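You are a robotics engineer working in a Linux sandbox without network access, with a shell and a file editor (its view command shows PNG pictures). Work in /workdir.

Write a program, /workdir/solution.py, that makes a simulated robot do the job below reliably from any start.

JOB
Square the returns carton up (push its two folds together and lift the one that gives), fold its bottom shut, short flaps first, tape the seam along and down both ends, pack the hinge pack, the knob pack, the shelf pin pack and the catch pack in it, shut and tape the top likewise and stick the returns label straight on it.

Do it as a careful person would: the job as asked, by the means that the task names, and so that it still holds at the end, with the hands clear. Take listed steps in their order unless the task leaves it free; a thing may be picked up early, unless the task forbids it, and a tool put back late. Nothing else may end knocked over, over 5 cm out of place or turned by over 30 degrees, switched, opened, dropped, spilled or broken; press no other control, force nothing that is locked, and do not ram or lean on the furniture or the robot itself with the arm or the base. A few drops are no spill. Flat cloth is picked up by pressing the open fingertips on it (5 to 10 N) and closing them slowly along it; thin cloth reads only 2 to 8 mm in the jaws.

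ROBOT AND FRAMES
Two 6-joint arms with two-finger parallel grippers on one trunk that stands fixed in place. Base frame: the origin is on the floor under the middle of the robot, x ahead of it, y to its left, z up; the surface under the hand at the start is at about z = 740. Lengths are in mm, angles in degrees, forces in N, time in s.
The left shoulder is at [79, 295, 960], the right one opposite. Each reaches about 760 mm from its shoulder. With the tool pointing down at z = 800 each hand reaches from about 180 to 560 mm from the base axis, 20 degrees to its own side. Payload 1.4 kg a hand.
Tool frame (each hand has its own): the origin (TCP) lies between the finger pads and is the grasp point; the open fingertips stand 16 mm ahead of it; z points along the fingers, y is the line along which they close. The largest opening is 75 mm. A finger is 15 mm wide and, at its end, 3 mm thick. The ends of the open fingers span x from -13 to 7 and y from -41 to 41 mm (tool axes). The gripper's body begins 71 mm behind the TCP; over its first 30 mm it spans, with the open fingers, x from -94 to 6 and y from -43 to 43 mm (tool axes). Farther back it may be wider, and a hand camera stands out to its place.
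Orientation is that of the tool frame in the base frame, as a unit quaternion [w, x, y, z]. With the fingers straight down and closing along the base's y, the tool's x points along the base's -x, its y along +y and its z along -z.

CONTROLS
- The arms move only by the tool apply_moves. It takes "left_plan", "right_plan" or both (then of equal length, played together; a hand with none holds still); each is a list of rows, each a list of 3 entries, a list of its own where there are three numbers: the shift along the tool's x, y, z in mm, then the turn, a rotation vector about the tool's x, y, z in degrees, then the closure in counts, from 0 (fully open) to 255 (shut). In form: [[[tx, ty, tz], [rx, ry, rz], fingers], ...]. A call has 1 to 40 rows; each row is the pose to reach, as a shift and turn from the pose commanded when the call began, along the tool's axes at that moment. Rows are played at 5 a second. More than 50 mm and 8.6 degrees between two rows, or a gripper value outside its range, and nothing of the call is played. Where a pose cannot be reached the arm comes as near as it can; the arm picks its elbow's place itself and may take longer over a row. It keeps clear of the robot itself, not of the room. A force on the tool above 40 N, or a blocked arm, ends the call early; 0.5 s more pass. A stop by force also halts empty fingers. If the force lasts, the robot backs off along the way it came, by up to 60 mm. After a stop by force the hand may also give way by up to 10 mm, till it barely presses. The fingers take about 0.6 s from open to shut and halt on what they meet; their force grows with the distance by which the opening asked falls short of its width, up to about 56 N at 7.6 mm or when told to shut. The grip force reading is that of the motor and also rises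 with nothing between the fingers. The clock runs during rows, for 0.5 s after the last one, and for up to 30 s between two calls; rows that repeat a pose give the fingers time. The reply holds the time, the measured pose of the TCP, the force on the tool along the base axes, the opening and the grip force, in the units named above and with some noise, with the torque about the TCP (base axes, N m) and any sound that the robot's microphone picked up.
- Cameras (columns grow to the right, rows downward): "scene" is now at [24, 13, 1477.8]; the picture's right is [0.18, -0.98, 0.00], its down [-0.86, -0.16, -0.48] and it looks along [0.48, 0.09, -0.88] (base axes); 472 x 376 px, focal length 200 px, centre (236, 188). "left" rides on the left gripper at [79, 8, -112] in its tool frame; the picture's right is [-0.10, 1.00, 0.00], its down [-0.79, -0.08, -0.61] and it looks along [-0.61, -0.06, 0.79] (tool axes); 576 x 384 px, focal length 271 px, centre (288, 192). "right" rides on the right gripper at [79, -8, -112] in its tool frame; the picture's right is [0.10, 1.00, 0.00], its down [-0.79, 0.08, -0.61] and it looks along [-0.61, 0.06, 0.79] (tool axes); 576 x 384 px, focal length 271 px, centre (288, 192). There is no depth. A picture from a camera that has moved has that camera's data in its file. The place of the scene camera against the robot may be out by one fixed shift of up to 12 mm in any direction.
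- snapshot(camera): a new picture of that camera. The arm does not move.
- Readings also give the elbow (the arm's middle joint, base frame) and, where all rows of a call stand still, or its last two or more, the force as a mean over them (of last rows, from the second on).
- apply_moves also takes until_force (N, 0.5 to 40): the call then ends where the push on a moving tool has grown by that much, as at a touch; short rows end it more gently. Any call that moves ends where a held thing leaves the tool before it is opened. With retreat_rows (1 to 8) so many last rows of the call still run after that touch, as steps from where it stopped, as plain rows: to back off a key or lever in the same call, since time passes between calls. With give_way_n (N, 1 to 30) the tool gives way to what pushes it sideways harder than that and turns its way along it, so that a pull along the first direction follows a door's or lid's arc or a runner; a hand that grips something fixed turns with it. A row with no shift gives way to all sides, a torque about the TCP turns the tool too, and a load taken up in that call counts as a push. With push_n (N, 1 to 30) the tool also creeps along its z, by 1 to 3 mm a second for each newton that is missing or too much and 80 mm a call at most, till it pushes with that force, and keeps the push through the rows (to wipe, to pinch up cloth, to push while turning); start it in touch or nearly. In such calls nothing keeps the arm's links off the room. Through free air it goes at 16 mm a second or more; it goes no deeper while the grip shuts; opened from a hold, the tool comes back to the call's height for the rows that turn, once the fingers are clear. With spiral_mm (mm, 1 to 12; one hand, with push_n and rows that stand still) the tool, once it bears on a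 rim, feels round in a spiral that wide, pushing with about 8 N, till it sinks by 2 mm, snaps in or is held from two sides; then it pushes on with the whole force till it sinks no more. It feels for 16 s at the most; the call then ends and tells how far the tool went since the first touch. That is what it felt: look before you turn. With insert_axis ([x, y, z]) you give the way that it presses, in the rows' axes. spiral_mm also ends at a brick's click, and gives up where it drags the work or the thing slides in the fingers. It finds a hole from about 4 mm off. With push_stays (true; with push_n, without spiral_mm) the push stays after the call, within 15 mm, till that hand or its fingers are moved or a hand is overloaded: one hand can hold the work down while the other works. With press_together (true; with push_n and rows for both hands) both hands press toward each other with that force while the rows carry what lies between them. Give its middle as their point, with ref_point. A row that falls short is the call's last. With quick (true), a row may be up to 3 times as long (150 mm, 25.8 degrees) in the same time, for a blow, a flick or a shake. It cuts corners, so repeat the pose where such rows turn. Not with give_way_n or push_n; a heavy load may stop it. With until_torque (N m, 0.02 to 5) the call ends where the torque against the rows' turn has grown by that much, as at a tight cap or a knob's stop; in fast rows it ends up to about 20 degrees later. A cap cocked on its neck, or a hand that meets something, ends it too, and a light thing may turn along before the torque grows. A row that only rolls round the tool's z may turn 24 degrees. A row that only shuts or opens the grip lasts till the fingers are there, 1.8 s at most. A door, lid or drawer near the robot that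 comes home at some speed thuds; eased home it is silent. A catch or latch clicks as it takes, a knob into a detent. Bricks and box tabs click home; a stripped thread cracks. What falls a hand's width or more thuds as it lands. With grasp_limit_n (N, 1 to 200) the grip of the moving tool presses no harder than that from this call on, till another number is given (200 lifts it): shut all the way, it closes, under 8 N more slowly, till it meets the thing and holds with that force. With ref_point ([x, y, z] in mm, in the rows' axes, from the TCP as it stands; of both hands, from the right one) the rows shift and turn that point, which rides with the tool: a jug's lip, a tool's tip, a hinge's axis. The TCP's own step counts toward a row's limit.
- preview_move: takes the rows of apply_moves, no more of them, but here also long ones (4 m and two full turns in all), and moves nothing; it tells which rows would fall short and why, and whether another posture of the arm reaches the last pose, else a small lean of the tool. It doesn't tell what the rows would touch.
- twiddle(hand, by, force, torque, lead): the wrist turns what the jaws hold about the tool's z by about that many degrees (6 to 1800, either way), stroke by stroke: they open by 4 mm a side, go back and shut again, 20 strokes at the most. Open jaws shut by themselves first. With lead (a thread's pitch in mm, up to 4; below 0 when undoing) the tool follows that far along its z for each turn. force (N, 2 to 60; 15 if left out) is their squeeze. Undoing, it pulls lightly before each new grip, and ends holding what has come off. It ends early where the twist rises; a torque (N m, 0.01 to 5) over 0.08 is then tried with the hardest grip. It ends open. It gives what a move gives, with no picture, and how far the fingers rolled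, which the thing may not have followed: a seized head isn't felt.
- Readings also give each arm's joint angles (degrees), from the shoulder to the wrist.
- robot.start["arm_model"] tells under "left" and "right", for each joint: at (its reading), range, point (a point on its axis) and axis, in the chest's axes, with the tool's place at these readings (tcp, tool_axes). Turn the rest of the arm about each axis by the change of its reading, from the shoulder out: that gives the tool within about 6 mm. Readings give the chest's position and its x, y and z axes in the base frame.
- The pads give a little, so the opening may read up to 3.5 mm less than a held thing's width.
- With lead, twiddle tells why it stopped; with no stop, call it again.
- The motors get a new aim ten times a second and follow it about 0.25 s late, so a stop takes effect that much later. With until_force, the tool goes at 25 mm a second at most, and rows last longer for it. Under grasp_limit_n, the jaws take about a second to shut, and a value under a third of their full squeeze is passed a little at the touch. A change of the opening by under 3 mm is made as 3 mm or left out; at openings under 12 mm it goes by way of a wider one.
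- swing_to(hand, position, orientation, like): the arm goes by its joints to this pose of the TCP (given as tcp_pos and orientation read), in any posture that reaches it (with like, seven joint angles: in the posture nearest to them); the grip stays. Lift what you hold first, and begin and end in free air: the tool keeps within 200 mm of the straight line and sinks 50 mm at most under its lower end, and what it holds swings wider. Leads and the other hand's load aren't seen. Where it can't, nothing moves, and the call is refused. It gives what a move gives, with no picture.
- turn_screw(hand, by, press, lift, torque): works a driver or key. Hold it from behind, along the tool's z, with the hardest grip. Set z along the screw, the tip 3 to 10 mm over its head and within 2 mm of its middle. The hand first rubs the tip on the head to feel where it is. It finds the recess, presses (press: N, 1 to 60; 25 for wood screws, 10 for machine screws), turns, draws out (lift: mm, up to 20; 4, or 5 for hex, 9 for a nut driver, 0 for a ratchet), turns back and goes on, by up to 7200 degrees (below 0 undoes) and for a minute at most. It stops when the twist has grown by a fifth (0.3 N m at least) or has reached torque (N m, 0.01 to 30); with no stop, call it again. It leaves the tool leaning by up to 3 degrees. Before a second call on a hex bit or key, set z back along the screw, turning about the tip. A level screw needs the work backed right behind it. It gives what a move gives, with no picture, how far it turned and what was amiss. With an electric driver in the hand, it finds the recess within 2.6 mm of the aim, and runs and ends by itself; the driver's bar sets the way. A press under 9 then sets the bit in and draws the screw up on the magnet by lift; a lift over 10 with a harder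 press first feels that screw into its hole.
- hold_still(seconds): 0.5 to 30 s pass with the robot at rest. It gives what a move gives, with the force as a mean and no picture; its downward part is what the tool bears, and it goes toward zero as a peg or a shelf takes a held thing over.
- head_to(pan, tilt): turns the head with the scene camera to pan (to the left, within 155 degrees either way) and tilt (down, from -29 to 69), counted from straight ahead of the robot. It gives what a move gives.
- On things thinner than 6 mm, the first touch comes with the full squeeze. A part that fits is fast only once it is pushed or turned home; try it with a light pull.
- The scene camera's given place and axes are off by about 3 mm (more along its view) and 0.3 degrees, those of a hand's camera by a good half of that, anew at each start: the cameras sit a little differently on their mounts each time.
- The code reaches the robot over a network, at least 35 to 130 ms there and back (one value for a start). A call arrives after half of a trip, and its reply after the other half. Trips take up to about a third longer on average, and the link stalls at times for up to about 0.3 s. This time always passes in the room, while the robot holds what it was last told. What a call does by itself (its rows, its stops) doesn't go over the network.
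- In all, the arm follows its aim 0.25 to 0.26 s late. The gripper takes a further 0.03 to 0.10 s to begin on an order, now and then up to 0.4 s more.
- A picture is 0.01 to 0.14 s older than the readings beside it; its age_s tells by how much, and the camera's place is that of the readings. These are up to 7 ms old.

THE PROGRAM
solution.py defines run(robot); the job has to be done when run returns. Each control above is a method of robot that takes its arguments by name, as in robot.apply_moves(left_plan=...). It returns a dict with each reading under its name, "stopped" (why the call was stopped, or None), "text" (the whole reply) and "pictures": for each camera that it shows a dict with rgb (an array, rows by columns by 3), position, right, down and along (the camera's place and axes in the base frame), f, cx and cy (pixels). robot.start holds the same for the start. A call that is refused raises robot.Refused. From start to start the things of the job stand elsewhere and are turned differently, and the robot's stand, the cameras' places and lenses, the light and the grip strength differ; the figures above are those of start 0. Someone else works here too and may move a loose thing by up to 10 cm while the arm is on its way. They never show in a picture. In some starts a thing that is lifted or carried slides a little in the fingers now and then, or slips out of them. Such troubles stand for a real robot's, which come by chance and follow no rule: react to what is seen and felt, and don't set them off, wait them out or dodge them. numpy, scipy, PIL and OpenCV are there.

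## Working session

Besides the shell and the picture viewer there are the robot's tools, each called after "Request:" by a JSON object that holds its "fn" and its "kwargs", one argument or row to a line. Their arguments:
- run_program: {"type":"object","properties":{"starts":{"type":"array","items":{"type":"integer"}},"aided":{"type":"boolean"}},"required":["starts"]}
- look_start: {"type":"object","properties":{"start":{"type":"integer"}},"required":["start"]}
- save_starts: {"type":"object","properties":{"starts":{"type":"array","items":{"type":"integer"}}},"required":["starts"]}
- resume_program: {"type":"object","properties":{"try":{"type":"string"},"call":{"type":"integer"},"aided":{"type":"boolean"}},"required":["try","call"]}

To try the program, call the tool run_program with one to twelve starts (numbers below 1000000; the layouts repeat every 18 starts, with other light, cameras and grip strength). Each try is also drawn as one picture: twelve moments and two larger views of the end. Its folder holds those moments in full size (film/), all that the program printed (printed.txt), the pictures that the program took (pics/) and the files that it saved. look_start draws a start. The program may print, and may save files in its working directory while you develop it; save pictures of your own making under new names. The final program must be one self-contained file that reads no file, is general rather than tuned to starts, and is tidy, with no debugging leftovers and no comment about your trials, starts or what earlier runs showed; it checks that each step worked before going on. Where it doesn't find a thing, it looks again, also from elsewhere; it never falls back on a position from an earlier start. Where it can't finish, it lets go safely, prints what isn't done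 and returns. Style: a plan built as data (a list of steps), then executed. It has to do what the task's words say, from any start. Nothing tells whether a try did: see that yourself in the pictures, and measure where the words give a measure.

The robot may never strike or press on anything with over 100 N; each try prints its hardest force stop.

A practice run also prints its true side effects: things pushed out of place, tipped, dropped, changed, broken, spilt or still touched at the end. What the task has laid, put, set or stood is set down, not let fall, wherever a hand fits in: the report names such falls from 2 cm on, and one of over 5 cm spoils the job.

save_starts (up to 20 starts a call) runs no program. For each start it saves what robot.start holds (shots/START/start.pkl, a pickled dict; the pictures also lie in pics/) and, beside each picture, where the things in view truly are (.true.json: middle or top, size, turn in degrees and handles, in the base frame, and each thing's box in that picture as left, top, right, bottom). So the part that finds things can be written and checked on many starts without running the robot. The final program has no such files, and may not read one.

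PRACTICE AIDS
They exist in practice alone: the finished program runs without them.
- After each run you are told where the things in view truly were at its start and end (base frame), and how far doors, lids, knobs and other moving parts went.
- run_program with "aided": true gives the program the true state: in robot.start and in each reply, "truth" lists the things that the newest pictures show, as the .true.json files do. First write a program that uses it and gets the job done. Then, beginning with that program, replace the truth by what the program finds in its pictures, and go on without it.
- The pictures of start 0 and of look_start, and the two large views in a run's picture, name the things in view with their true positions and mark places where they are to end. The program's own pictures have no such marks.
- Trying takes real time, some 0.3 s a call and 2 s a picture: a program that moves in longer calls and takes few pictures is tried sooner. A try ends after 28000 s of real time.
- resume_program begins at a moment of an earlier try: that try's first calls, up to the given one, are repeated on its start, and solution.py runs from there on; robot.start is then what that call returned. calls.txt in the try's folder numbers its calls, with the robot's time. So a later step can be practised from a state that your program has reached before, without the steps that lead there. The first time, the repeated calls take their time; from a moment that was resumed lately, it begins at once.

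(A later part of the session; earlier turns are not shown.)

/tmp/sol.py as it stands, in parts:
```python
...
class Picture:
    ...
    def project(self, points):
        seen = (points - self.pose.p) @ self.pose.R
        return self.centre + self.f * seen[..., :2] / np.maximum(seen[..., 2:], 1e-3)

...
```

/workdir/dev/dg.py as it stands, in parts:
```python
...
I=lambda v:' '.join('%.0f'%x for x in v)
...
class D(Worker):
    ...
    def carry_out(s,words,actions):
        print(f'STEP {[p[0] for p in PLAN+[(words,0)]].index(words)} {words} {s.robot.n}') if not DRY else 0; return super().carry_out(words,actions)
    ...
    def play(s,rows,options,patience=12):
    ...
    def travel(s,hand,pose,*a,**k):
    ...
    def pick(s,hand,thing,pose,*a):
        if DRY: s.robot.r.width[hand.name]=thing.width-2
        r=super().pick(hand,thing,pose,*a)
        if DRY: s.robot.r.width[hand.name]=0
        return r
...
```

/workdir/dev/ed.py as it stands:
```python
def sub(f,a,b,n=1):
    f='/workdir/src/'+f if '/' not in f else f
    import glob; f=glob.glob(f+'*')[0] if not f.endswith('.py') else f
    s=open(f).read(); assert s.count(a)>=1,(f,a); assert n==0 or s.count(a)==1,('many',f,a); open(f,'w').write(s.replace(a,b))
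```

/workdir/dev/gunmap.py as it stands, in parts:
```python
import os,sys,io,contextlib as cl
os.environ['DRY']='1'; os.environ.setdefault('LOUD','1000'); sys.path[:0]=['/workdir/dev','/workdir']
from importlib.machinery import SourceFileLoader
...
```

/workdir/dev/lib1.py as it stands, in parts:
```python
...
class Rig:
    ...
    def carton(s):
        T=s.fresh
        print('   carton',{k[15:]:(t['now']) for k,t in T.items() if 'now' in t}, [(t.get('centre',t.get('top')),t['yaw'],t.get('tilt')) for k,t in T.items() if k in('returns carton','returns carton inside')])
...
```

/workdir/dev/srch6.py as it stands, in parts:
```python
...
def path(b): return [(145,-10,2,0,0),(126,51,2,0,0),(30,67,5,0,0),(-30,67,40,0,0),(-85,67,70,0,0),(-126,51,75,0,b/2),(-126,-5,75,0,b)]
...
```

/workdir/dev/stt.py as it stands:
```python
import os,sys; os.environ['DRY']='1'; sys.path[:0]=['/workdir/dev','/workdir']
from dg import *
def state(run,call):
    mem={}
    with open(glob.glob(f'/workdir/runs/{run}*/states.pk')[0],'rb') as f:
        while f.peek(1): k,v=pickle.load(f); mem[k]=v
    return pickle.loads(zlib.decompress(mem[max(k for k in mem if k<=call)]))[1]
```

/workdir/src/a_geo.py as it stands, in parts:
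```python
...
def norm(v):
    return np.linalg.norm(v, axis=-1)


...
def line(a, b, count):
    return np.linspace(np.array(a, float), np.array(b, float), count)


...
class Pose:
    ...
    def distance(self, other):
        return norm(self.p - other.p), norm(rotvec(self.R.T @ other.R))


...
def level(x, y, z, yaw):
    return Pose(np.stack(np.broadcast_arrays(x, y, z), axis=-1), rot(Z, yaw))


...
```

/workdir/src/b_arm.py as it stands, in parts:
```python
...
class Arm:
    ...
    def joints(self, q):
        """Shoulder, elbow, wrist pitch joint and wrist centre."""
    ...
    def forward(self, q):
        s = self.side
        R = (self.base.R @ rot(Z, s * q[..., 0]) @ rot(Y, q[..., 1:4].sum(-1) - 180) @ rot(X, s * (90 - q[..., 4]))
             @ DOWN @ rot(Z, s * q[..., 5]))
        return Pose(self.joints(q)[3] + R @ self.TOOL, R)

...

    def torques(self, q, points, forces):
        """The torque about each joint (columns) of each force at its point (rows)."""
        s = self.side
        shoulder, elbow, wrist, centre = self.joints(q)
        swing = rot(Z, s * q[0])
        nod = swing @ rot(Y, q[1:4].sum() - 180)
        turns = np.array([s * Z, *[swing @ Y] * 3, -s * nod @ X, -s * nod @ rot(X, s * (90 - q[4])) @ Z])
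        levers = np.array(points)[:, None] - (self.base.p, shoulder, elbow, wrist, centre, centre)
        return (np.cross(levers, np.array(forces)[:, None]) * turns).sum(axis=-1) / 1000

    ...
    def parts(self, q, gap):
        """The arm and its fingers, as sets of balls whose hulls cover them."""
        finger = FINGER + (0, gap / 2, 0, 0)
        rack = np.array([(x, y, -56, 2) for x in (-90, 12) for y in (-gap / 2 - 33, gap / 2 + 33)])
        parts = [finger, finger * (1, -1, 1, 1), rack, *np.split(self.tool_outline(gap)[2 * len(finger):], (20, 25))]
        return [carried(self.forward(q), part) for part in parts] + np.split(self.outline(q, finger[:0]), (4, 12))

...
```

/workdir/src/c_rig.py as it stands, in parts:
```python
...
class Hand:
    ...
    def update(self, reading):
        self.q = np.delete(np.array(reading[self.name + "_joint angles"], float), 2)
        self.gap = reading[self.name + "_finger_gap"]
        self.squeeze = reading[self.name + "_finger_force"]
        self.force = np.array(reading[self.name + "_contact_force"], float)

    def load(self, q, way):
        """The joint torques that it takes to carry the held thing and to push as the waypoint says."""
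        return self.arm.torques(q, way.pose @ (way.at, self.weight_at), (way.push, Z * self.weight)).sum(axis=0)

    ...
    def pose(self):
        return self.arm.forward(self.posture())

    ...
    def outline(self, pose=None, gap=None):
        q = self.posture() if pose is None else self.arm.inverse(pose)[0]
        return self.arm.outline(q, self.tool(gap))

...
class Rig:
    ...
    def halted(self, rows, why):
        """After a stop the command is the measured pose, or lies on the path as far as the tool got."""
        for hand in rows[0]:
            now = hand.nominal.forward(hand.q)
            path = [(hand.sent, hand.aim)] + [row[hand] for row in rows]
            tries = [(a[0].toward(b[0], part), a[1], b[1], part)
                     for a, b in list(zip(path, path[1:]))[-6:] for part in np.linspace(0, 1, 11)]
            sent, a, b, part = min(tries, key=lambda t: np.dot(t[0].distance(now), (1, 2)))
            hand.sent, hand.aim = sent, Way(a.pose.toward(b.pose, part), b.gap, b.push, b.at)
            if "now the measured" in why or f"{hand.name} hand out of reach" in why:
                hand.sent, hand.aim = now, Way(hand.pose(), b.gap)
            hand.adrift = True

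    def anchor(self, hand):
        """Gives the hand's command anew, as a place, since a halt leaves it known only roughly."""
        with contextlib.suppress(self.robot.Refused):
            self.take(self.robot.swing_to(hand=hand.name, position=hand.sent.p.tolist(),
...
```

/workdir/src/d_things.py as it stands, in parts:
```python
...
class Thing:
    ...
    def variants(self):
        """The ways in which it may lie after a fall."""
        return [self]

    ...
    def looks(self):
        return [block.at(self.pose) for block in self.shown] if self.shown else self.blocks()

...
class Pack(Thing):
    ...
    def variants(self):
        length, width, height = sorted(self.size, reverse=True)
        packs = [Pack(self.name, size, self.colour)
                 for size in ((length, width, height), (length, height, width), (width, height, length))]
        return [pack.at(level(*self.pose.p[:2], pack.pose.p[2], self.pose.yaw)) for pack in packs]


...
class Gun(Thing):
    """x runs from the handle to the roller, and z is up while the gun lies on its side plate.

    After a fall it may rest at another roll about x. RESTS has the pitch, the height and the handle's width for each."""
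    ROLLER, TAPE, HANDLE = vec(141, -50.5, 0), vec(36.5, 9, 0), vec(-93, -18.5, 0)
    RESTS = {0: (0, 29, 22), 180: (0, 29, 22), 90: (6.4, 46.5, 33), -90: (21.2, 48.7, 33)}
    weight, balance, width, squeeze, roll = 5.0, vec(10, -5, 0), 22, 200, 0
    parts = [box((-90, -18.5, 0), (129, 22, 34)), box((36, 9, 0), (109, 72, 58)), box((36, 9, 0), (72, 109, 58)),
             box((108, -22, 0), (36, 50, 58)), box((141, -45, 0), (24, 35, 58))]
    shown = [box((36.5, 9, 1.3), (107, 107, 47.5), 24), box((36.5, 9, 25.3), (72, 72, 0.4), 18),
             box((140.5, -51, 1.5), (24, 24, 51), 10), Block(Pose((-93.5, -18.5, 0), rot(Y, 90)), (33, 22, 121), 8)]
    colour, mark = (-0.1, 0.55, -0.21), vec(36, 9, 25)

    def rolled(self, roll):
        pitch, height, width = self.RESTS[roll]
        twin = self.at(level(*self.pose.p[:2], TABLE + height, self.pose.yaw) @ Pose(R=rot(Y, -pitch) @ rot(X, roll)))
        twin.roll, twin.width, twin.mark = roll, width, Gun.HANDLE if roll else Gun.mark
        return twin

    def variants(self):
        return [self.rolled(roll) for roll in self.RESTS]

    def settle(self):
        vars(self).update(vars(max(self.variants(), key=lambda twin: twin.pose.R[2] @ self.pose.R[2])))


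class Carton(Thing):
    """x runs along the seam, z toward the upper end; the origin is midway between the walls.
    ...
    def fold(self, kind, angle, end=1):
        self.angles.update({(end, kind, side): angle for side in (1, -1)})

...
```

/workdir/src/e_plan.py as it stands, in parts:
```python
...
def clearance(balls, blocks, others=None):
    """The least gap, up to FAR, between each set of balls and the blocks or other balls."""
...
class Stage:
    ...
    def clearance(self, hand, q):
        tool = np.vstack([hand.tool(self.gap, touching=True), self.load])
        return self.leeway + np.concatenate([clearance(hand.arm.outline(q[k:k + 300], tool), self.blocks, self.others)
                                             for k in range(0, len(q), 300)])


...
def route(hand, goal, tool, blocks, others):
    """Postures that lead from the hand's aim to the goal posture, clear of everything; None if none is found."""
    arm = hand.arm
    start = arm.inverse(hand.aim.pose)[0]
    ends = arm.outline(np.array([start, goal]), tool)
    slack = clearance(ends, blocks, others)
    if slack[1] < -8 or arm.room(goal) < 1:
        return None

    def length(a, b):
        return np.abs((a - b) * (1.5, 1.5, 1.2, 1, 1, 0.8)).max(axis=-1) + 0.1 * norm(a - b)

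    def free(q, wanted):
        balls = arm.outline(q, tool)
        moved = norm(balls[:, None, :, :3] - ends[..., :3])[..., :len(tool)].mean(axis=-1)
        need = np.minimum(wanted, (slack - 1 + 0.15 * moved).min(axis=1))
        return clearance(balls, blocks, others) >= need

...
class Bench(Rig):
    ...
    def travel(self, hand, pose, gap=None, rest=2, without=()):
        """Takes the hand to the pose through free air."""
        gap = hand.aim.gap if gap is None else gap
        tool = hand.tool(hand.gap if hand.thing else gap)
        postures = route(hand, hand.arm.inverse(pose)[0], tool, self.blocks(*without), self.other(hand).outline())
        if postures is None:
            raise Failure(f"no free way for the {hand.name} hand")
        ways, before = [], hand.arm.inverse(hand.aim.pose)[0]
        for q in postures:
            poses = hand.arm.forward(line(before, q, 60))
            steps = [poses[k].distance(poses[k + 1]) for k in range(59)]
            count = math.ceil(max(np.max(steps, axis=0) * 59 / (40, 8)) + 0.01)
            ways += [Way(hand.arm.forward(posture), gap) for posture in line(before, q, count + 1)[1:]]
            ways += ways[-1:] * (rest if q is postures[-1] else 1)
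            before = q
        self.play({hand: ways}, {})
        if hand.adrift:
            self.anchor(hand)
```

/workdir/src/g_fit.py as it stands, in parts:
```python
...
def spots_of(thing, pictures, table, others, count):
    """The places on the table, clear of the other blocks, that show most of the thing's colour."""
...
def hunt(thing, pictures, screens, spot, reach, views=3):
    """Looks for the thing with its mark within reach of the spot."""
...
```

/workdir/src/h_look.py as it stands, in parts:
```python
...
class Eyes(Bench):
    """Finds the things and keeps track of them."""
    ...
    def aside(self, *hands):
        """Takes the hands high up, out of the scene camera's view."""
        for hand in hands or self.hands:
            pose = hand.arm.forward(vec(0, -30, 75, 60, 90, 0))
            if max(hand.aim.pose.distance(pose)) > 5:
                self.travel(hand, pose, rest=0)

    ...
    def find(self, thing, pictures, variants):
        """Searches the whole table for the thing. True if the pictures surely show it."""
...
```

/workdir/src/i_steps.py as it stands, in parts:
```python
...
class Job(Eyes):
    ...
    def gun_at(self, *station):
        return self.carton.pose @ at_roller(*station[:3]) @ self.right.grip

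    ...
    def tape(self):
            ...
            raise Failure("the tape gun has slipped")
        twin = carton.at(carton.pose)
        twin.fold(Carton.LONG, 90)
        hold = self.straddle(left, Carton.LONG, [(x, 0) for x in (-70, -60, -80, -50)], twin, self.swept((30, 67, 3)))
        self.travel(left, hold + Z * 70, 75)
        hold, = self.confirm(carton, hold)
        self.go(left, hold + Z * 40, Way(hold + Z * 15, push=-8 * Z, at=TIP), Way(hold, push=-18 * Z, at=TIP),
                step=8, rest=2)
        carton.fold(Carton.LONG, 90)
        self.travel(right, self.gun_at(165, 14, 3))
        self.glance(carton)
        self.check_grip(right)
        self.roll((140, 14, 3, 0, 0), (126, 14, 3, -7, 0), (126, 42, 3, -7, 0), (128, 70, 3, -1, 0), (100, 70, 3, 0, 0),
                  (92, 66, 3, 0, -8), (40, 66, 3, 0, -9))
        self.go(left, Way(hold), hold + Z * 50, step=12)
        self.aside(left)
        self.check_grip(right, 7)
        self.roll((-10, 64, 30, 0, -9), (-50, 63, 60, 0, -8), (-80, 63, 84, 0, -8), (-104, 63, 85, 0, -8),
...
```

```bash
cd /workdir && cat > /tmp/e1.py <<'EOF'
import sys; sys.path.insert(0,'/workdir/dev')
from ed import sub
sub('c_','''            if "now the measured" in why or f"{hand.name} hand out of reach" in why:
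                hand.sent, hand.aim = now, Way(hand.pose(), b.gap)
            hand.adrift = True
''','''            hand.adrift = True
        for hand in self.hands:
            if "now the measured" in why or f"{hand.name} hand out of reach" in why:
                hand.sent, hand.aim, hand.adrift = hand.nominal.forward(hand.q), Way(hand.pose(), hand.aim.gap), True
''')
sub('e_','''        if hand.adrift:
''','''        if hand.adrift or np.greater(hand.pose().distance(pose), (16, 6)).any() and rest:
''')
sub('b_','''    def torques(self, q, points, forces):''','''    def camera_room(self, q):
        """How much nearer the hand's camera may come to the upper arm."""
        return norm(self.forward(q) @ (82, 0, -120) - line(*self.joints(q)[:2], 8)).min(axis=0) - 90

    def torques(self, q, points, forces):''')
sub('e_','''    slack = clearance(ends, blocks, others)
''','''    slack = np.minimum(clearance(ends, blocks, others), arm.camera_room(np.array([start, goal])))
''')
sub('e_','''        return clearance(balls, blocks, others) >= need''','''        return np.minimum(clearance(balls, blocks, others), arm.camera_room(q)) >= need''')
sub('d_','''        twin.roll, twin.width, twin.mark = roll, width, Gun.HANDLE if roll else Gun.mark
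''','''        twin.roll, twin.width, twin.mark, twin.sure = roll, width, Gun.HANDLE if roll else Gun.mark, 0.6
        twin.shown = Gun.shown + [Gun.PLATE] * (roll == 180)
''')
sub('d_','''    colour, mark = (-0.1, 0.55, -0.21), vec(36, 9, 25)
''','''    PLATE = box((19, -9, -27.5), (120, 60, 3))
    colour, mark = (-0.1, 0.55, -0.21), vec(36, 9, 25)
''')
sub('i_','''        carton.fold(Carton.LONG, 90)
        self.travel(right, self.gun_at(165, 14, 3))''','''        carton.guesses = [carton.at(carton.pose)]
        carton.fold(Carton.LONG, 90)
        self.travel(right, self.gun_at(165, 14, 3))''')
EOF
python3 /tmp/e1.py; grep -n "sure" src/*.py
```

```text
src/c_rig.py:161:        """After a stop the command is the measured pose, or lies on the path as far as the tool got."""
src/c_rig.py:171:            if "now the measured" in why or f"{hand.name} hand out of reach" in why:
src/d_things.py:20:    and a share sure of its edges has to be seen."""
src/d_things.py:23:    spread, sure, pallor, misses = (8, 8, 6), 0.68, -np.inf, 0
src/d_things.py:56:    shown, turn, sure, range = [box((0, 0, -12), (700, 1300, 24))], 3, 0.5, ((500, -180), 300)
src/d_things.py:89:    colour, mark, sure = (0.4, -0.21, -0.26), vec(0, 43, 0), 0.5
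src/d_things.py:109:        twin.roll, twin.width, twin.mark, twin.sure = roll, width, Gun.HANDLE if roll else Gun.mark, 0.6
src/d_things.py:127:    sure, pallor, taped, range = 0.56, -0.06, False, ((330, -180), 270)
src/g_fit.py:145:    """The thing moved onto the edges near it, and how surely the pictures show it there."""
src/h_look.py:88:        """Searches the whole table for the thing. True if the pictures surely show it."""
src/h_look.py:102:        if share > thing.sure:
src/h_look.py:104:        return share > thing.sure
src/i_steps.py:934:        if share < label.sure or abs(place.yaw) > 10:
```

```bash
cd /workdir && cat > /tmp/e1.py <<'EOF'
import sys; sys.path.insert(0,'/workdir/dev')
from ed import sub
sub('d_','''        twin.roll, twin.width, twin.mark, twin.sure = roll, width, Gun.HANDLE if roll else Gun.mark, 0.6
''','''        twin.roll, twin.width = roll, width
        twin.mark, twin.sure = (Gun.HANDLE, 0.6) if roll else (Gun.mark, Gun.sure)
''')
sub('h_','''        if share > thing.sure:
            vars(thing).update(vars(found))
        return share > thing.sure''','''        if share > found.sure:
            vars(thing).update(vars(found))
        return share > found.sure''')
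sub('e_','''        if hand.adrift or np.greater(hand.pose().distance(pose), (16, 6)).any() and rest:''','''        if hand.adrift or rest and np.greater(hand.pose().distance(pose), (18, 6)).any():''')
EOF
python3 /tmp/e1.py; cat drall; ./mk - 0 0 99; LOUD=80 W=200 ./drall 0 3 7 2>&1 | tail -12
```

```text
#!/bin/bash
export OMP_NUM_THREADS=1
L=(${@:-$(seq 0 17)}); h=$(( (${#L[@]}+1)/2 ))
python3 -u ./dr ${L[@]:0:$h} > /tmp/dA.txt 2>&1 & 
: > /tmp/dB.txt; [ ${#L[@]} -gt 1 ] && python3 -u ./dr ${L[@]:$h} > /tmp/dB.txt 2>&1; wait
cat /tmp/dA.txt /tmp/dB.txt | sed -e 's/= survey //; s/= realign //g; s/= park_gun 350 -660 20 //g; s/= shift 134 //g; s/= tape //g; s/= take_label = stick_label = inspect_label = return_gun = aside //; s/= \(make_room\|square\|tip_short\|fold_short [0-9]*\|fold_long -*1\|crease_long\|stow [a-z ]*pack\|lay_over\|set_upright\) //g; s/ 769 / /; s/ 746 / /; s/ 874 / /; s/ 795 / /; s/= //g' | tr '\n' ' ' | sed 's/#### layout/\n/g; s/   */  /g' | cut -c1-${W:-420}

 0 park_gun 350 -660 20 slide 410 -210 -90 stand_up 430 -120 -82 park_gun 350 -660 769 20  anchor',hand.name,a,'->',e(),hand.adrift)  ~~~~~~~~~~~~~~^^^^^^  File "/workdir/src/c_rig.py", line 177, in a
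 3 park_gun 350 -660 20 slide 380 -260 -94 stand_up 400 -180 -90 park_gun 350 -660 769 20  anchor',hand.name,a,'->',e(),hand.adrift)  ~~~~~~~~~~~~~~^^^^^^  File "/workdir/src/c_rig.py", line 177, in a
 7 park_gun 350 -660 20 slide 410 -220 -90 stand_up 420 -150 -86 park_gun 350 -660 769 20  anchor',hand.name,a,'->',e(),hand.adrift)  ~~~~~~~~~~~~~~^^^^^^  File "/workdir/src/c_rig.py", line 177, in a
```

```bash
cd /workdir && cat > /tmp/e1.py <<'EOF'
import sys; sys.path.insert(0,'/workdir/dev')
from ed import sub
sub('e_','''        if hand.adrift or rest and np.greater(hand.pose().distance(pose), (18, 6)).any():''','''        if hand.adrift:''')
EOF
python3 /tmp/e1.py; LOUD=80 W=200 ./drall 0 3 2>&1 | tail -12; echo; cat sm; cat lg; grep -n "^STEP\|tape gun\|STOP" runs/125_start63/log.txt | cut -c1-200 | head -20;  PRE='g.tripping=True' ./mk 125_start63 264 5 6
```

```text
 0 park_gun 350 -660 20 slide 410 -210 -90 stand_up 430 -120 -82 park_gun 350 -660 769 20 turn_over  DRAG catch pack 513 266 757 -> 473 286 757 shift 55 440 -140 -86 park_gun 350 -660 20 shift 55 440 
 3 park_gun 350 -660 20 slide 380 -260 -94 stand_up 400 -180 -90 park_gun 350 -660 769 20 turn_over shift 55 390 -160 -94 park_gun 350 -660 769 20 shift 55 390 -160 795 -94 END 392 987 done 

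#!/usr/bin/env python3
# summary of the last n runs' logs: troubles and big errors only
import sys,glob,re
n=int(sys.argv[1]) if len(sys.argv)>1 else 1
for d in sorted(glob.glob('/workdir/runs/*'))[-n:]:
    print('##',d[14:]); last=''; seen={}
    try: L=open(d+'/log.txt').read().split('\n')
    except Exception as e: print(e); continue
    for l in L:
        s=l.strip()
        if s.startswith('=='): last=s[3:].split(', clock')[0].replace(' at call','@'); continue
        if s.startswith(('STEP','##','[','plan','grip','gauge','!!','STOP')) or not s: continue
        if s.startswith('look'):
            m=re.search(r'ERR ([-\d ]+)\|([-\d ]+)',s); sh=float(s.split()[3]); mv=[float(x) for x in s.split('moved')[1].split()]
            e=max(abs(float(x)) for x in m.group(1).split()) if m else 0; a=abs(float(m.group(2).split()[2])) if m else 0
            if e<7 and a<5 and sh>.62 and mv[0]<20 and mv[1]<15: continue
        m=re.match(r'\d+ (\w+) true (\S+) (\S+) (\S+) .*aim (\S+) (\S+) (\S+)',s)
        if m and max(abs(float(m[k])-float(m[k+3])) for k in(2,3,4))<17: continue
        if s.startswith('anchor') or s.endswith("['heard: snap']"): continue
        if s.startswith('slip'):
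            if max(float(x) for x in s.split()[1:3])<8: continue
        if s.startswith(('TEXT','(between')) and not re.search('thud|crack|tear|snap|crush|left the',s): continue
        key=re.sub(r'[-\d. ]','',s)[:40]; seen[key]=seen.get(key,0)+1
        if seen[key]>3: continue
        print(' ',('('+last+') ' if last else '')+s[:int(sys.argv[2]) if len(sys.argv)>2 else 150]); last=''
#!/bin/bash
d=$(ls -d /workdir/runs/* | tail -${1:-1} | head -1); echo $d; cat $d/log.txt | cut -c1-${2:-190}
1:STEP 0 find the things 0
4:STEP 1 lay the tape gun ready 34
12:STEP 2 square the carton up 51
24:STEP 3 stand it bottom up 105
28:STEP 4 fold the bottom shut 120
49:STEP 5 tape the bottom 218
68:    STOP 264 stopped in row 7 (right hand): the held thing left the tool; the commanded pose is now the measured one
78:    STOP 293 ["left hand out of reach, approached as far as the arm can: row 2 (row 2: the arm can't take that pose from this posture; short by 15.0 mm and 2.0 degrees)"]
80:    STOP 293 ["left hand out of reach, approached as far as the arm can: row 2 (row 2: the arm can't take that pose from this posture; short by 15.0 mm and 2.0 degrees)"]
```

Request:
{"fn": "resume_program", "kwargs": {
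  "try": "125_start63",
  "call": 264,
  "aided": true
}}

```text
start 63: the program ran to its end; ended at 642 s after 111 calls; force stops 0; side effects: none; picture: runs/128_start63/film.png
truly, at the start (base frame, mm): returns carton middle [368.0, -105.0, 742.0], turned -84.0 degrees; hinge pack middle [299.0, 176.0, 760.0], turned 33.0 degrees; returns carton inside top [321.0, -110.0, 823.0], turned -84.0 degrees; knob pack middle [405.0, 278.0, 759.0], turned -152.0 degrees; shelf pin pack middle [564.0, -10.0, 755.0], turned -14.0 degrees; catch pack middle [417.0, 178.0, 757.0], turned 150.0 degrees; returns label middle [510.0, 120.0, 815.0], turned -90.0 degrees; returns carton left bottom flap middle [275.0, -85.0, 748.0], turned to 0.0 degrees (shut 90.0, open 0.0); returns carton front bottom flap middle [275.0, -115.0, 742.0], turned to 0.0 degrees (shut 90.0, open 0.0); returns carton left wall middle [365.0, -76.0, 748.0], turned to 2.0 degrees (shut 90.0, open 0.0); returns carton back bottom flap middle [291.0, -274.0, 751.0], turned to 0.0 degrees (shut 90.0, open 0.0); returns carton back wall middle [385.0, -264.0, 751.0], turned to 178.0 degrees (shut 90.0, open 0.0); returns carton left top flap middle [454.0, -66.0, 748.0], turned to 0.0 degrees (shut 90.0, open 0.0); returns carton front top flap middle [461.0, -96.0, 742.0], turned to 0.0 degrees (shut 90.0, open 0.0); returns carton back top flap middle [478.0, -255.0, 751.0], turned to 0.0 degrees (shut 90.0, open 0.0); label feeder middle [536.0, 120.0, 777.0], turned -90.0 degrees
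truly, at the end (base frame, mm): returns carton middle [338.0, -170.0, 874.0], turned -74.0 degrees; returns carton inside top [417.0, -148.0, 921.0], turned -74.0 degrees; returns carton front bottom flap middle [377.0, -159.0, 927.0], turned to 90.3 degrees (shut 90.0, open 0.0); returns carton back bottom flap middle [458.0, -143.0, 927.0], turned to 90.3 degrees (shut 90.0, open 0.0); returns carton left bottom flap middle [397.0, -83.0, 923.0], turned to 90.0 degrees (shut 90.0, open 0.0)
truly, parts that move: returns carton left bottom flap turns from 90 (shut) to 0 (open) degrees: 0 at the start, 0 to 90.1 on the way, 90 at the end; returns carton front bottom flap turns from 90 (shut) to 0 (open) degrees: 0 at the start, 0 to 90.3 on the way, 90.3 at the end; returns carton left wall turns from 90 (shut) to 0 (open) degrees: 2 at the start, 2 to 87.6 on the way, 87.6 at the end; returns carton back bottom flap turns from 90 (shut) to 0 (open) degrees: 0 at the start, 0 to 90.3 on the way, 90.3 at the end; returns carton back wall turns from 90 (shut) to 0 (open) degrees: 178 at the start, 92.4 to 178 on the way, 92.4 at the end; returns carton left top flap turns from 90 (shut) to 0 (open) degrees: 0 at the start, 0 to 1.3 on the way, 1.3 at the end; returns carton front top flap turns from 90 (shut) to 0 (open) degrees: 0 at the start, -0.1 to 0.2 on the way, 0.1 at the end; returns carton back top flap turns from 90 (shut) to 0 (open) degrees: 0 at the start, 0 to 0 on the way, 0 at the end
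```

```bash
cd /workdir && ./lg 1 170 | grep -v " roll \|anchor" | head -70
```

```text
/workdir/runs/128_start63
STEP 5 tape the bottom 264
tape the bottom: trip
   look 274 sr 0.82 tape g 352 -661 833 y21 ERR 1 1 -1|0 -2 -0 tilt2 moved 1 1
      slip 1 1 gap 21.8/53
   look 281 s 0.71 carton 414 -140 872 y-72 [2 88 89 78 72] moved 1 0
   look 282 s 0.71 carton 414 -139 871 y-72 [2 88 88 79 63] moved 1 0
== recovered at call 283, clock 501, real 50, cpu 2
   look 287 sr 0.81 tape g 347 -662 769 y21 ERR 1 1 0|0 0 0 moved 4 1
   look 292 sr 0.82 tape g 347 -664 824 y21 ERR -0 0 0|-1 1 0 moved 1 1
      slip 1 1 gap 21.8/54
   look 295 sl 0.68 carton 414 -139 872 y-72 [3 88 89 78 53] ERR 2 -2 -2|0 0 2 [0 -0 1 25 0] moved 1 0
   look 300 sl 0.75 carton 416 -140 874 y-72 [2 88 90 91 91] ERR 3 -3 -0|0 0 1 [-0 -2 -0 0 1] moved 2 0
   look 303 slr 0.79 tape g 480 -334 1027 y-53 ERR 0 0 -2|95 -36 -79 tilt91 moved 8 2
      slip 5 2 gap 21.8/54
    TEXT 306 ['heard: rip']
    TEXT 308 ['heard: rip']
    TEXT 314 ['heard: rip']
    TEXT 316 ['heard: rip']
    TEXT 318 ['heard: rip']
      slip 0 0 gap 21.8/54
    TEXT 324 ['heard: rip, rip, rip']
    TEXT 326 ['heard: rip']
    TEXT 328 ['heard: rip']
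    TEXT 330 ['heard: rip, rip']
    TEXT 332 ['heard: rip']
      slip 0 0 gap 21.8/54
    TEXT 344 ['heard: rip']
    TEXT 348 ['heard: rip']
    TEXT 353 ['heard: snap']
   look 357 sr 0.82 tape g 349 -663 835 y21 ERR 1 1 -2|-0 -1 -0 tilt1 moved 7 2
      slip 4 2 gap 21.8/54
   look 364 s 0.69 carton 415 -149 873 y-74 [3 90 89 70 88] moved 9 1
== tape at call 371, clock 633, real 306, cpu 10
STEP 15 take the hands away 371
== aside at call 373, clock 639, real 312, cpu 11
END 373 639 done
```

```bash
cd /workdir && sed -n 262,268p runs/127_start63/calls.txt | cut -c1-200; echo; sed -n 262,268p runs/128_start63/calls.txt | cut -c1-200; echo; sed -n 262,268p runs/125_start63/calls.txt | cut -c1-200; head -8 runs/127_start63/solution.py; head -8 runs/127_start63/log.txt | cut -c1-200
```

```text
262 463.6 s apply_moves
263 468.5 s apply_moves
264 471.0 s apply_moves
265 472.4 s apply_moves
266 474.0 s apply_moves
267 475.4 s apply_moves
268 477.0 s apply_moves

262 463.6 s apply_moves
263 468.5 s apply_moves
264 470.6 s apply_moves
265 471.9 s apply_moves
266 473.6 s apply_moves
267 474.7 s apply_moves
268 476.3 s apply_moves

262 463.6 s apply_moves
263 468.5 s apply_moves
264 471.0 s apply_moves
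265 472.4 s apply_moves
266 474.0 s apply_moves
267 475.4 s apply_moves
268 477.0 s apply_moves
import sys; sys.path.insert(0,'/workdir/dev')
from dg import *
def run(robot):
    g=D(robot); L,R=g.hands; g.watching=False; g.cheat=False
    g.resume('125_start63',264); L,R=g.hands
    g.tripping=True
    steps(g,5,6)
    
STEP 5 tape the bottom 264
tape the bottom: trip
    anchor right 3 4 10 -> -0 -0 3 False
   look 272 s 0.72 carton 425 -156 872 y-72 [-1 88 88 79 73] moved 18 0
   look 273 s 0.73 carton 426 -158 872 y-72 [2 88 88 79 63] moved 2 0
   look 275 s 0.69 tape g 563 -517 789 y122 moved 321 116
== recovered at call 275, clock 484, real 28, cpu 11
  CLOSER 2 move the tape gun
```

```bash
cd /workdir && cat >> dev/dg.py <<'EOF'
def drops(g,parts):
    R=g.right
    for part in parts:
        print('DROP',part)
        g.aside(g.left); g.pick(R,g.gun,g.gun.pose@WORK_GRIP)
        got=[]; g.play=lambda rows,o,*a: got.append(rows[R]); g.travel(R,g.gun_at(165,14,3)); del g.play
        g.play({R:got[0][:max(1,int(part*len(got[0])))]},{})
        print('  at',I(g.gun.pose.p),'z',I(g.gun.pose.R[:,2]*10),'x',I(g.gun.pose.R[:,0]*10))
        with contextlib.suppress(Failure): g.play({R:[Way(R.aim.pose,60)]*4},{})
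        g.tripping=True
        if not g.carry_out('tape the bottom',[('trip',),('park_gun',)]): print('NOT RECOVERED'); return
        print('RECOVERED',g.robot.n)
EOF
POST='drops(g,[0.55,0.7,0.85])' ./mk 128_start63 283 99 99; cat solution.py
```

```text
import sys; sys.path.insert(0,'/workdir/dev')
from dg import *
def run(robot):
    g=D(robot); L,R=g.hands; g.watching=False; g.cheat=False
    g.resume('128_start63',283); L,R=g.hands
    
    steps(g,99,99)
    drops(g,[0.55,0.7,0.85])
    away(g)
```

Request:
{"fn": "resume_program", "kwargs": {
  "try": "128_start63",
  "call": 283,
  "aided": true
}}

```text
start 63: the program ran to its end; ended at 685 s after 96 calls; force stops 0; side effects: rc gun is still touched; picture: runs/129_start63/film.png
truly, at the start (base frame, mm): returns carton middle [368.0, -105.0, 742.0], turned -84.0 degrees; hinge pack middle [299.0, 176.0, 760.0], turned 33.0 degrees; returns carton inside top [321.0, -110.0, 823.0], turned -84.0 degrees; knob pack middle [405.0, 278.0, 759.0], turned -152.0 degrees; shelf pin pack middle [564.0, -10.0, 755.0], turned -14.0 degrees; catch pack middle [417.0, 178.0, 757.0], turned 150.0 degrees; returns label middle [510.0, 120.0, 815.0], turned -90.0 degrees; returns carton left bottom flap middle [275.0, -85.0, 748.0], turned to 0.0 degrees (shut 90.0, open 0.0); returns carton front bottom flap middle [275.0, -115.0, 742.0], turned to 0.0 degrees (shut 90.0, open 0.0); returns carton left wall middle [365.0, -76.0, 748.0], turned to 2.0 degrees (shut 90.0, open 0.0); returns carton back bottom flap middle [291.0, -274.0, 751.0], turned to 0.0 degrees (shut 90.0, open 0.0); returns carton back wall middle [385.0, -264.0, 751.0], turned to 178.0 degrees (shut 90.0, open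 0.0); returns carton left top flap middle [454.0, -66.0, 748.0], turned to 0.0 degrees (shut 90.0, open 0.0); returns carton front top flap middle [461.0, -96.0, 742.0], turned to 0.0 degrees (shut 90.0, open 0.0); returns carton back top flap middle [478.0, -255.0, 751.0], turned to 0.0 degrees (shut 90.0, open 0.0); label feeder middle [536.0, 120.0, 777.0], turned -90.0 degrees
truly, at the end (base frame, mm): returns carton middle [336.0, -162.0, 874.0], turned -73.0 degrees; returns carton inside top [414.0, -138.0, 921.0], turned -73.0 degrees; red tape gun middle [355.0, -578.0, 789.0], turned 123.0 degrees; returns carton right wall middle [449.0, -247.0, 874.0], turned to 87.6 degrees (shut 90.0, open 0.0); returns carton right bottom flap middle [438.0, -208.0, 924.0], turned to 88.8 degrees (shut 90.0, open 0.0)
truly, parts that move: returns carton left bottom flap turns from 90 (shut) to 0 (open) degrees: 0 at the start, 0 to 90 on the way, 88.8 at the end; returns carton front bottom flap turns from 90 (shut) to 0 (open) degrees: 0 at the start, 0 to 90.3 on the way, 52.9 at the end; returns carton left wall turns from 90 (shut) to 0 (open) degrees: 2 at the start, 2 to 87.6 on the way, 87.6 at the end; returns carton back bottom flap turns from 90 (shut) to 0 (open) degrees: 0 at the start, 0 to 90.3 on the way, 52.8 at the end; returns carton back wall turns from 90 (shut) to 0 (open) degrees: 178 at the start, 92.4 to 178 on the way, 92.4 at the end; returns carton left top flap turns from 90 (shut) to 0 (open) degrees: 0 at the start, 0 to 1.3 on the way, 1.3 at the end; returns carton front top flap turns from 90 (shut) to 0 (open) degrees: 0 at the start, 0 to 0.1 on the way, 0.1 at the end; returns carton back top flap turns from 90 (shut) to 0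 (open) degrees: 0 at the start, 0 to 0 on the way, 0 at the end
```

```bash
cd /workdir && ./lg 1 200 | grep -v " roll " | head -70; ls runs/129_start63/pics | tail -30 | tr '\n' ' '
```

```text
/workdir/runs/129_start63
STEP 15 take the hands away 283
END 283 501 done
DROP 0.55
   look 287 sr 0.81 tape g 348 -661 769 y21 ERR 1 2 0|0 0 0 moved 3 1
   look 292 sr 0.82 tape g 346 -664 824 y21 ERR -0 0 0|-1 1 0 moved 0 1
      slip 1 1 gap 21.8/53
  at 488 -488 1003 z -8 3 5 x 0 9 -5
    TEXT 294 ['heard: thud']
STEP 5 tape the bottom 294
tape the bottom: trip
   look 301 s 0.71 carton 415 -139 871 y-72 [2 88 88 79 58] moved 1 0
   look 302 s 0.72 carton 415 -139 870 y-72 [2 88 87 79 57] moved 1 0
   look 304 s 0.68 tape g 344 -628 769 y97 moved 318 123
== recovered at call 304, clock 530, real 50, cpu 14
  grip r move the tape gun: cost 41 room 66 64 61 58 20 20 20 20 17 clear 31 45 45 45 9 33 45 45 9
   look 307 sr 0.69 tape g 344 -627 769 y97 ERR 1 3 2|-20 179 0 tilt176 moved 1 0
   look 312 sr 0.74 tape g 344 -625 819 y97 ERR 2 -1 -1|-22 178 6 tilt176 moved 8 4
      slip 11 4 gap 21.8/54
   look 315 sr 0.80 tape g 351 -578 853 y134 ERR -1 2 -4|83 -65 -18 tilt104 moved 3 1
      slip 3 1 gap 21.8/55
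   look 321 sr 0.55 tape g 347 -579 789 y133 ERR -10 -7 -0|70 -57 -12 tilt90 moved 3 2
   look 323 s 0.62 tape g 389 -619 786 y129 moved 55 178
tape the bottom: the tape gun had to be looked for
   look 330 s 0.72 carton 415 -139 870 y-72 [2 88 87 79 56] moved 0 0
   look 331 s 0.72 carton 415 -140 870 y-72 [2 88 86 79 56] moved 0 0
== recovered at call 332, clock 600, real 150, cpu 37
  grip r move the tape gun: cost 52 room 23 21 19 16 32 37 41 44 23 clear 22 45 45 45 27 45 45 45 27
   look 335 sr 0.72 tape g 357 -571 789 y128 ERR 1 1 -0|67 -61 -16 tilt90 moved 57 180
tape the bottom: the tape gun has moved
   look 342 s 0.72 carton 415 -139 869 y-72 [2 88 86 79 56] moved 0 0
   look 343 s 0.72 carton 415 -139 869 y-72 [2 88 82 79 56] moved 0 0
== recovered at call 344, clock 626, real 186, cpu 48
   look 347 sr 0.78 tape g 357 -571 789 y128 ERR 0 1 -0|67 -61 -16 tilt90 moved 0 0
tape the bottom: the right hand has missed the tape gun
   look 356 s 0.71 carton 415 -139 870 y-72 [2 88 79 79 56] moved 0 0
   look 357 s 0.71 carton 415 -139 870 y-72 [2 88 79 79 56] moved 0 0
== recovered at call 358, clock 648, real 214, cpu 52
   look 361 sr 0.79 tape g 355 -572 789 y124 ERR 1 2 -0|64 -64 -16 tilt90 moved 3 3
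tape the bottom: the right hand has missed the tape gun
   look 370 s 0.71 carton 415 -139 870 y-72 [2 88 78 79 56] moved 0 0
   look 371 s 0.72 carton 415 -139 870 y-72 [3 88 80 79 56] moved 0 0
== recovered at call 372, clock 671, real 240, cpu 54
   look 375 sr 0.80 tape g 354 -573 789 y123 ERR 2 2 -0|62 -66 -17 tilt90 moved 1 1
tape the bottom: the right hand has missed the tape gun
NOT RECOVERED
382_scene.json 382_scene.png 383_scene.json 383_scene.png 385_scene.json 385_scene.png 386_right.json 386_right.png 395_scene.json 395_scene.png 396_scene.json 396_scene.png 397_scene.json 397_scene.png 399_scene.json 399_scene.png 400_right.json 400_right.png 409_scene.json 409_scene.png 410_scene.json 410_scene.png 411_scene.json 411_scene.png 413_scene.json 413_scene.png 414_right.json 414_right.png 417_scene.json 417_scene.png 
```

View /workdir/runs/129_start63/film.png

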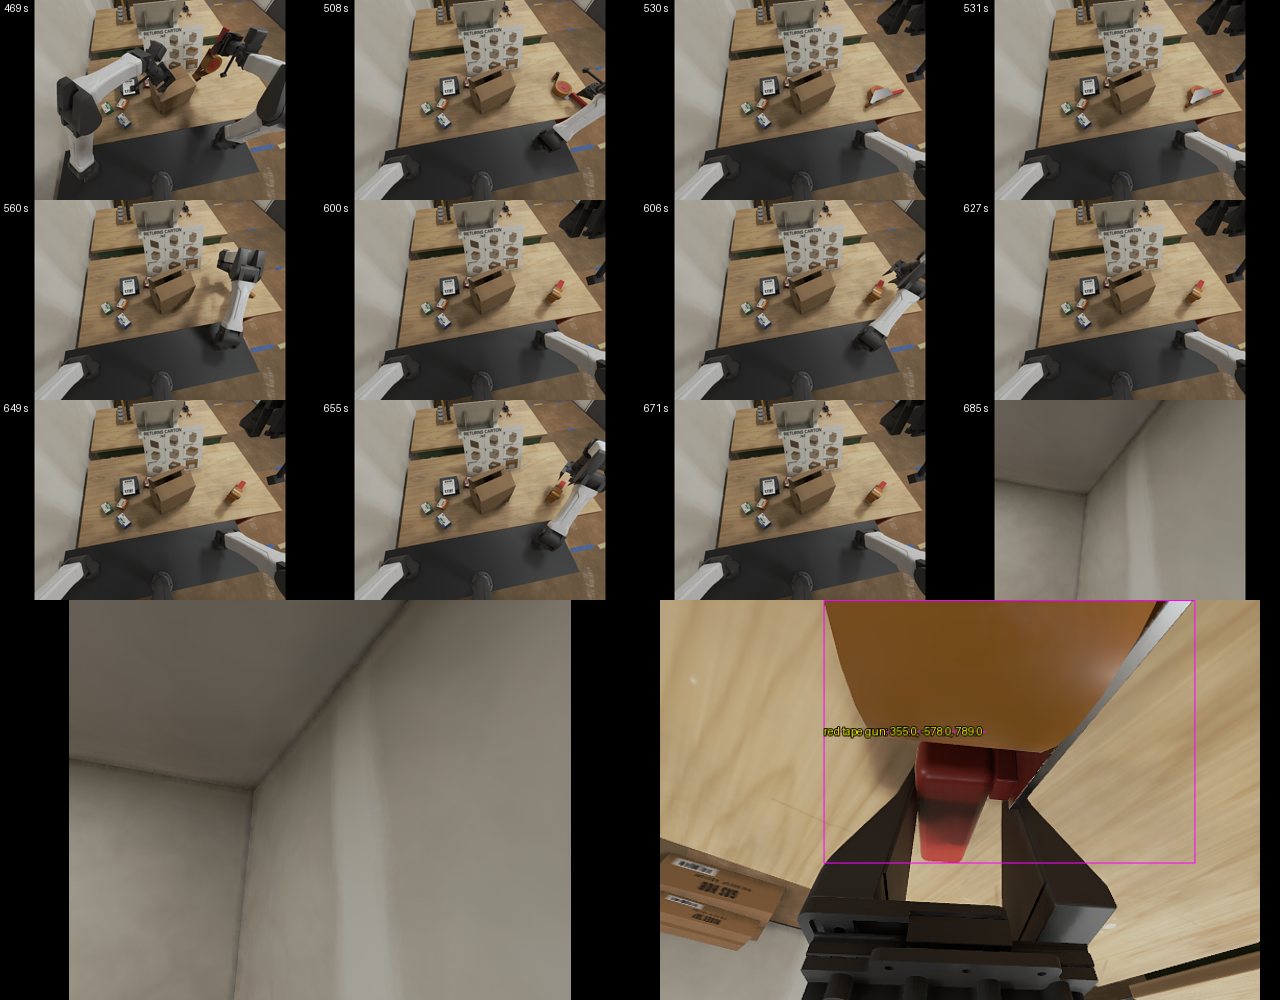

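```bash
cd /workdir && cat > /tmp/t2.py <<'EOF'
import sys; sys.path.insert(0,'/workdir/dev')
import os; os.environ['DRY']='1'
from dg import *
ims=[]
for n in (321,323,335):
    d=pickle.load(open(f'runs/129_start63/look{n}.pk','rb'))
    th=d['thing']; T=d['true']
    print(n,th.roll,'true',T and I(T.pose.p),T and T.pose.yaw)
    for tw in th.variants():
        f,sh=hunt(tw,d['pictures'],d['screens'],tw.pose@tw.mark,125); print('  ',tw.roll,I(f.pose.p),'%.0f'%f.pose.yaw,'%.2f'%sh)
    tw=th.at(level(357,-571,0,128)).rolled(-90); f,sh=fit(tw,d['pictures'],d['screens']); print('  from truth',I(f.pose.p),'%.0f'%f.pose.yaw,'%.2f'%sh)
    for p in d['pictures'][-1:]:
        k=2 if p.camera!='scene' else 6
        c=p.project(f.pose@vec(20,0,0)); 
        im=cv2.resize(p.rgb[:,:,::-1],None,fx=k,fy=k,interpolation=cv2.INTER_CUBIC)
        pts,_,_=outline(f.looks(),p)
        for u in (p.project(pts)+.5)*k: cv2.circle(im,tuple(u.astype(int)),2,(0,255,0),-1)
        x0,y0=np.clip((c*k-(250,300)).astype(int),0,(im.shape[1]-500,im.shape[0]-600)); ims.append(im[y0:y0+600,x0:x0+500])
cv2.imwrite('/tmp/a.png',np.hstack(ims))
EOF
python3 /tmp/t2.py
```

```text
321 -90 true 357 -572 789 126.93971189131513
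   0 400 -637 769 -96 0.35
   180 391 -718 769 -115 0.20
   90 369 -677 786 95 0.29
   -90 377 -548 789 104 0.54
  from truth 357 -572 789 126 0.66
323 -90 true None None
   0 398 -652 769 128 0.45
   180 377 -586 769 134 0.32
   90 389 -618 786 129 0.62
   -90 357 -573 789 127 0.71
  from truth 357 -573 789 127 0.70
335 90 true 357 -572 789 126.93971189131513
   0 358 -599 769 125 0.49
   180 395 -680 769 131 0.54
   90 354 -568 786 129 0.67
   -90 357 -571 789 128 0.77
  from truth 358 -572 789 128 0.77
```

View /tmp/a.png

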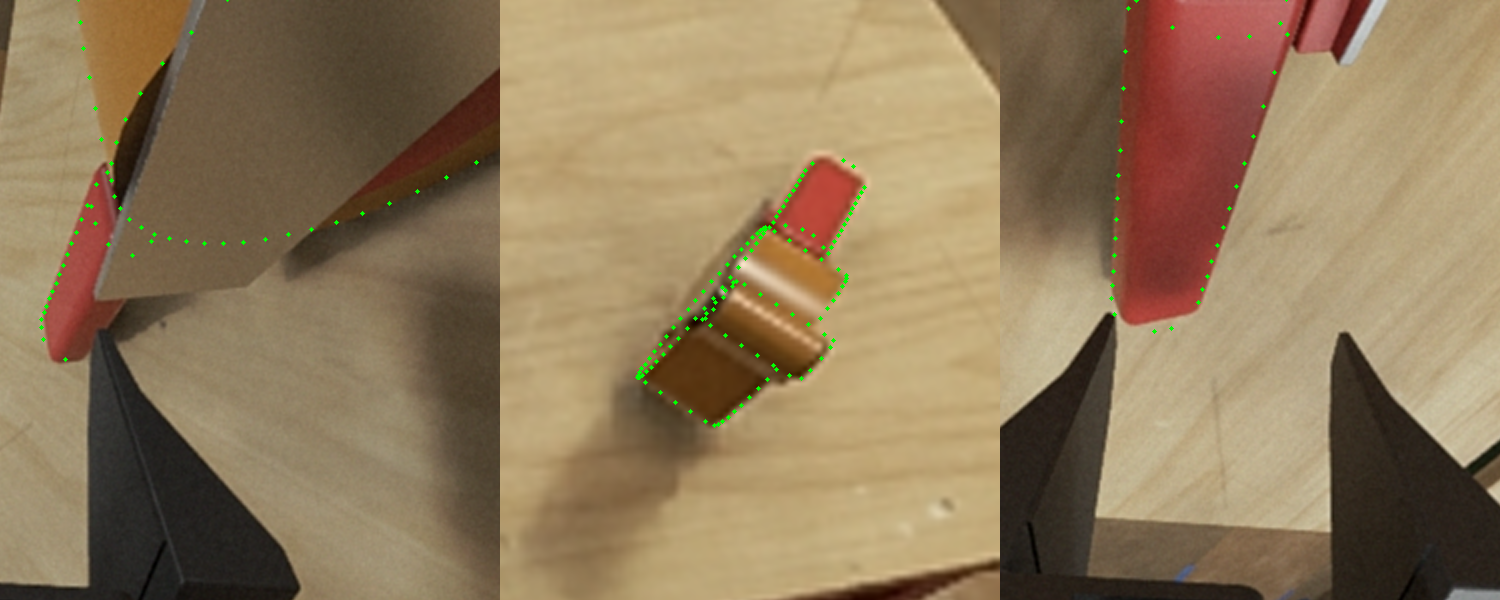

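```bash
cd /workdir && cat > /tmp/t2.py <<'EOF'
import sys; sys.path.insert(0,'/workdir/dev')
from stt import *
S=state('129',321)
d=pickle.load(open(f'runs/129_start63/look323.pk','rb'))
th=d['thing']; P=d['pictures']; O=d['screens']
for tw in th.variants():
    print(tw.roll,'mark should be',I(th.at(level(357,-571,0,128)).rolled(tw.roll).pose@tw.mark))
    for spot in spots_of(tw,P,S['table'].looks()[0],O,3):
        f,sh=hunt(tw,P,O,spot,20+0.6*norm(tw.parts[0].half)); print('   ',I(spot),'->',I(f.pose.p),'%.0f'%f.pose.yaw,'%.2f'%sh)
EOF
python3 /tmp/t2.py
```

```text
0 mark should be 328 -548 794
    394 -614 794 -> 408 -663 769 129 0.44
    520 16 794 -> 543 12 769 -126 0.27
    400 154 794 -> 430 128 769 -37 0.13
180 mark should be 400 -656 769
    406 -638 769 -> 377 -586 769 134 0.33
    508 10 769 -> 514 98 769 111 0.19
    682 -374 769 -> 632 -329 769 97 0.17
90 mark should be 413 -642 758
    418 -650 758 -> 389 -618 786 129 0.62
    688 -380 758 -> 653 -246 786 94 0.18
    526 -284 758 -> 575 -241 786 33 0.20
-90 mark should be 415 -645 772
    406 -632 772 -> 357 -573 789 127 0.70
    508 10 772 -> 636 -47 789 -33 0.20
    382 154 772 -> 422 126 789 -72 0.19
```

```bash
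cd /workdir && cat > /tmp/t2.py <<'EOF'
import sys; sys.path.insert(0,'/workdir/dev')
from stt import *
S=state('129',321)
d=pickle.load(open(f'runs/129_start63/look323.pk','rb'))
print(I(d['thing'].pose.p),d['thing'].pose.yaw,I(S['gun'].pose.p),S['gun'].pose.yaw,len(d['pictures']))
g=Eyes.__new__(Eyes); vars(g).update(S)
import h_look
old=h_look.likeliest
def lk(o): print([(t.roll,I(t.pose.p),'%.0f'%t.pose.yaw,'%.2f'%s) for t,s in o]); return old(o)
h_look.likeliest=lk
g.gun.pose=d['thing'].pose
print(g.find(g.gun,d['pictures'],d['thing'].variants()),g.gun.roll)
EOF
python3 /tmp/t2.py
```

```text
350 -580 789 135.00000000000003 350 -580 794 135.00000000000003 1
[(0, '543 12 769', '-126', '0.27'), (0, '408 -663 769', '129', '0.44'), (0, '430 128 769', '-37', '0.13'), (180, '514 98 769', '111', '0.19'), (180, '632 -329 769', '97', '0.17'), (180, '521 -77 769', '74', '0.18'), (90, '389 -619 786', '129', '0.62'), (90, '653 -246 786', '94', '0.18'), (90, '575 -241 786', '33', '0.20'), (-90, '636 -47 789', '-33', '0.20'), (-90, '422 126 789', '-72', '0.19'), (-90, '633 -179 789', '-10', '0.18')]
True 90
```

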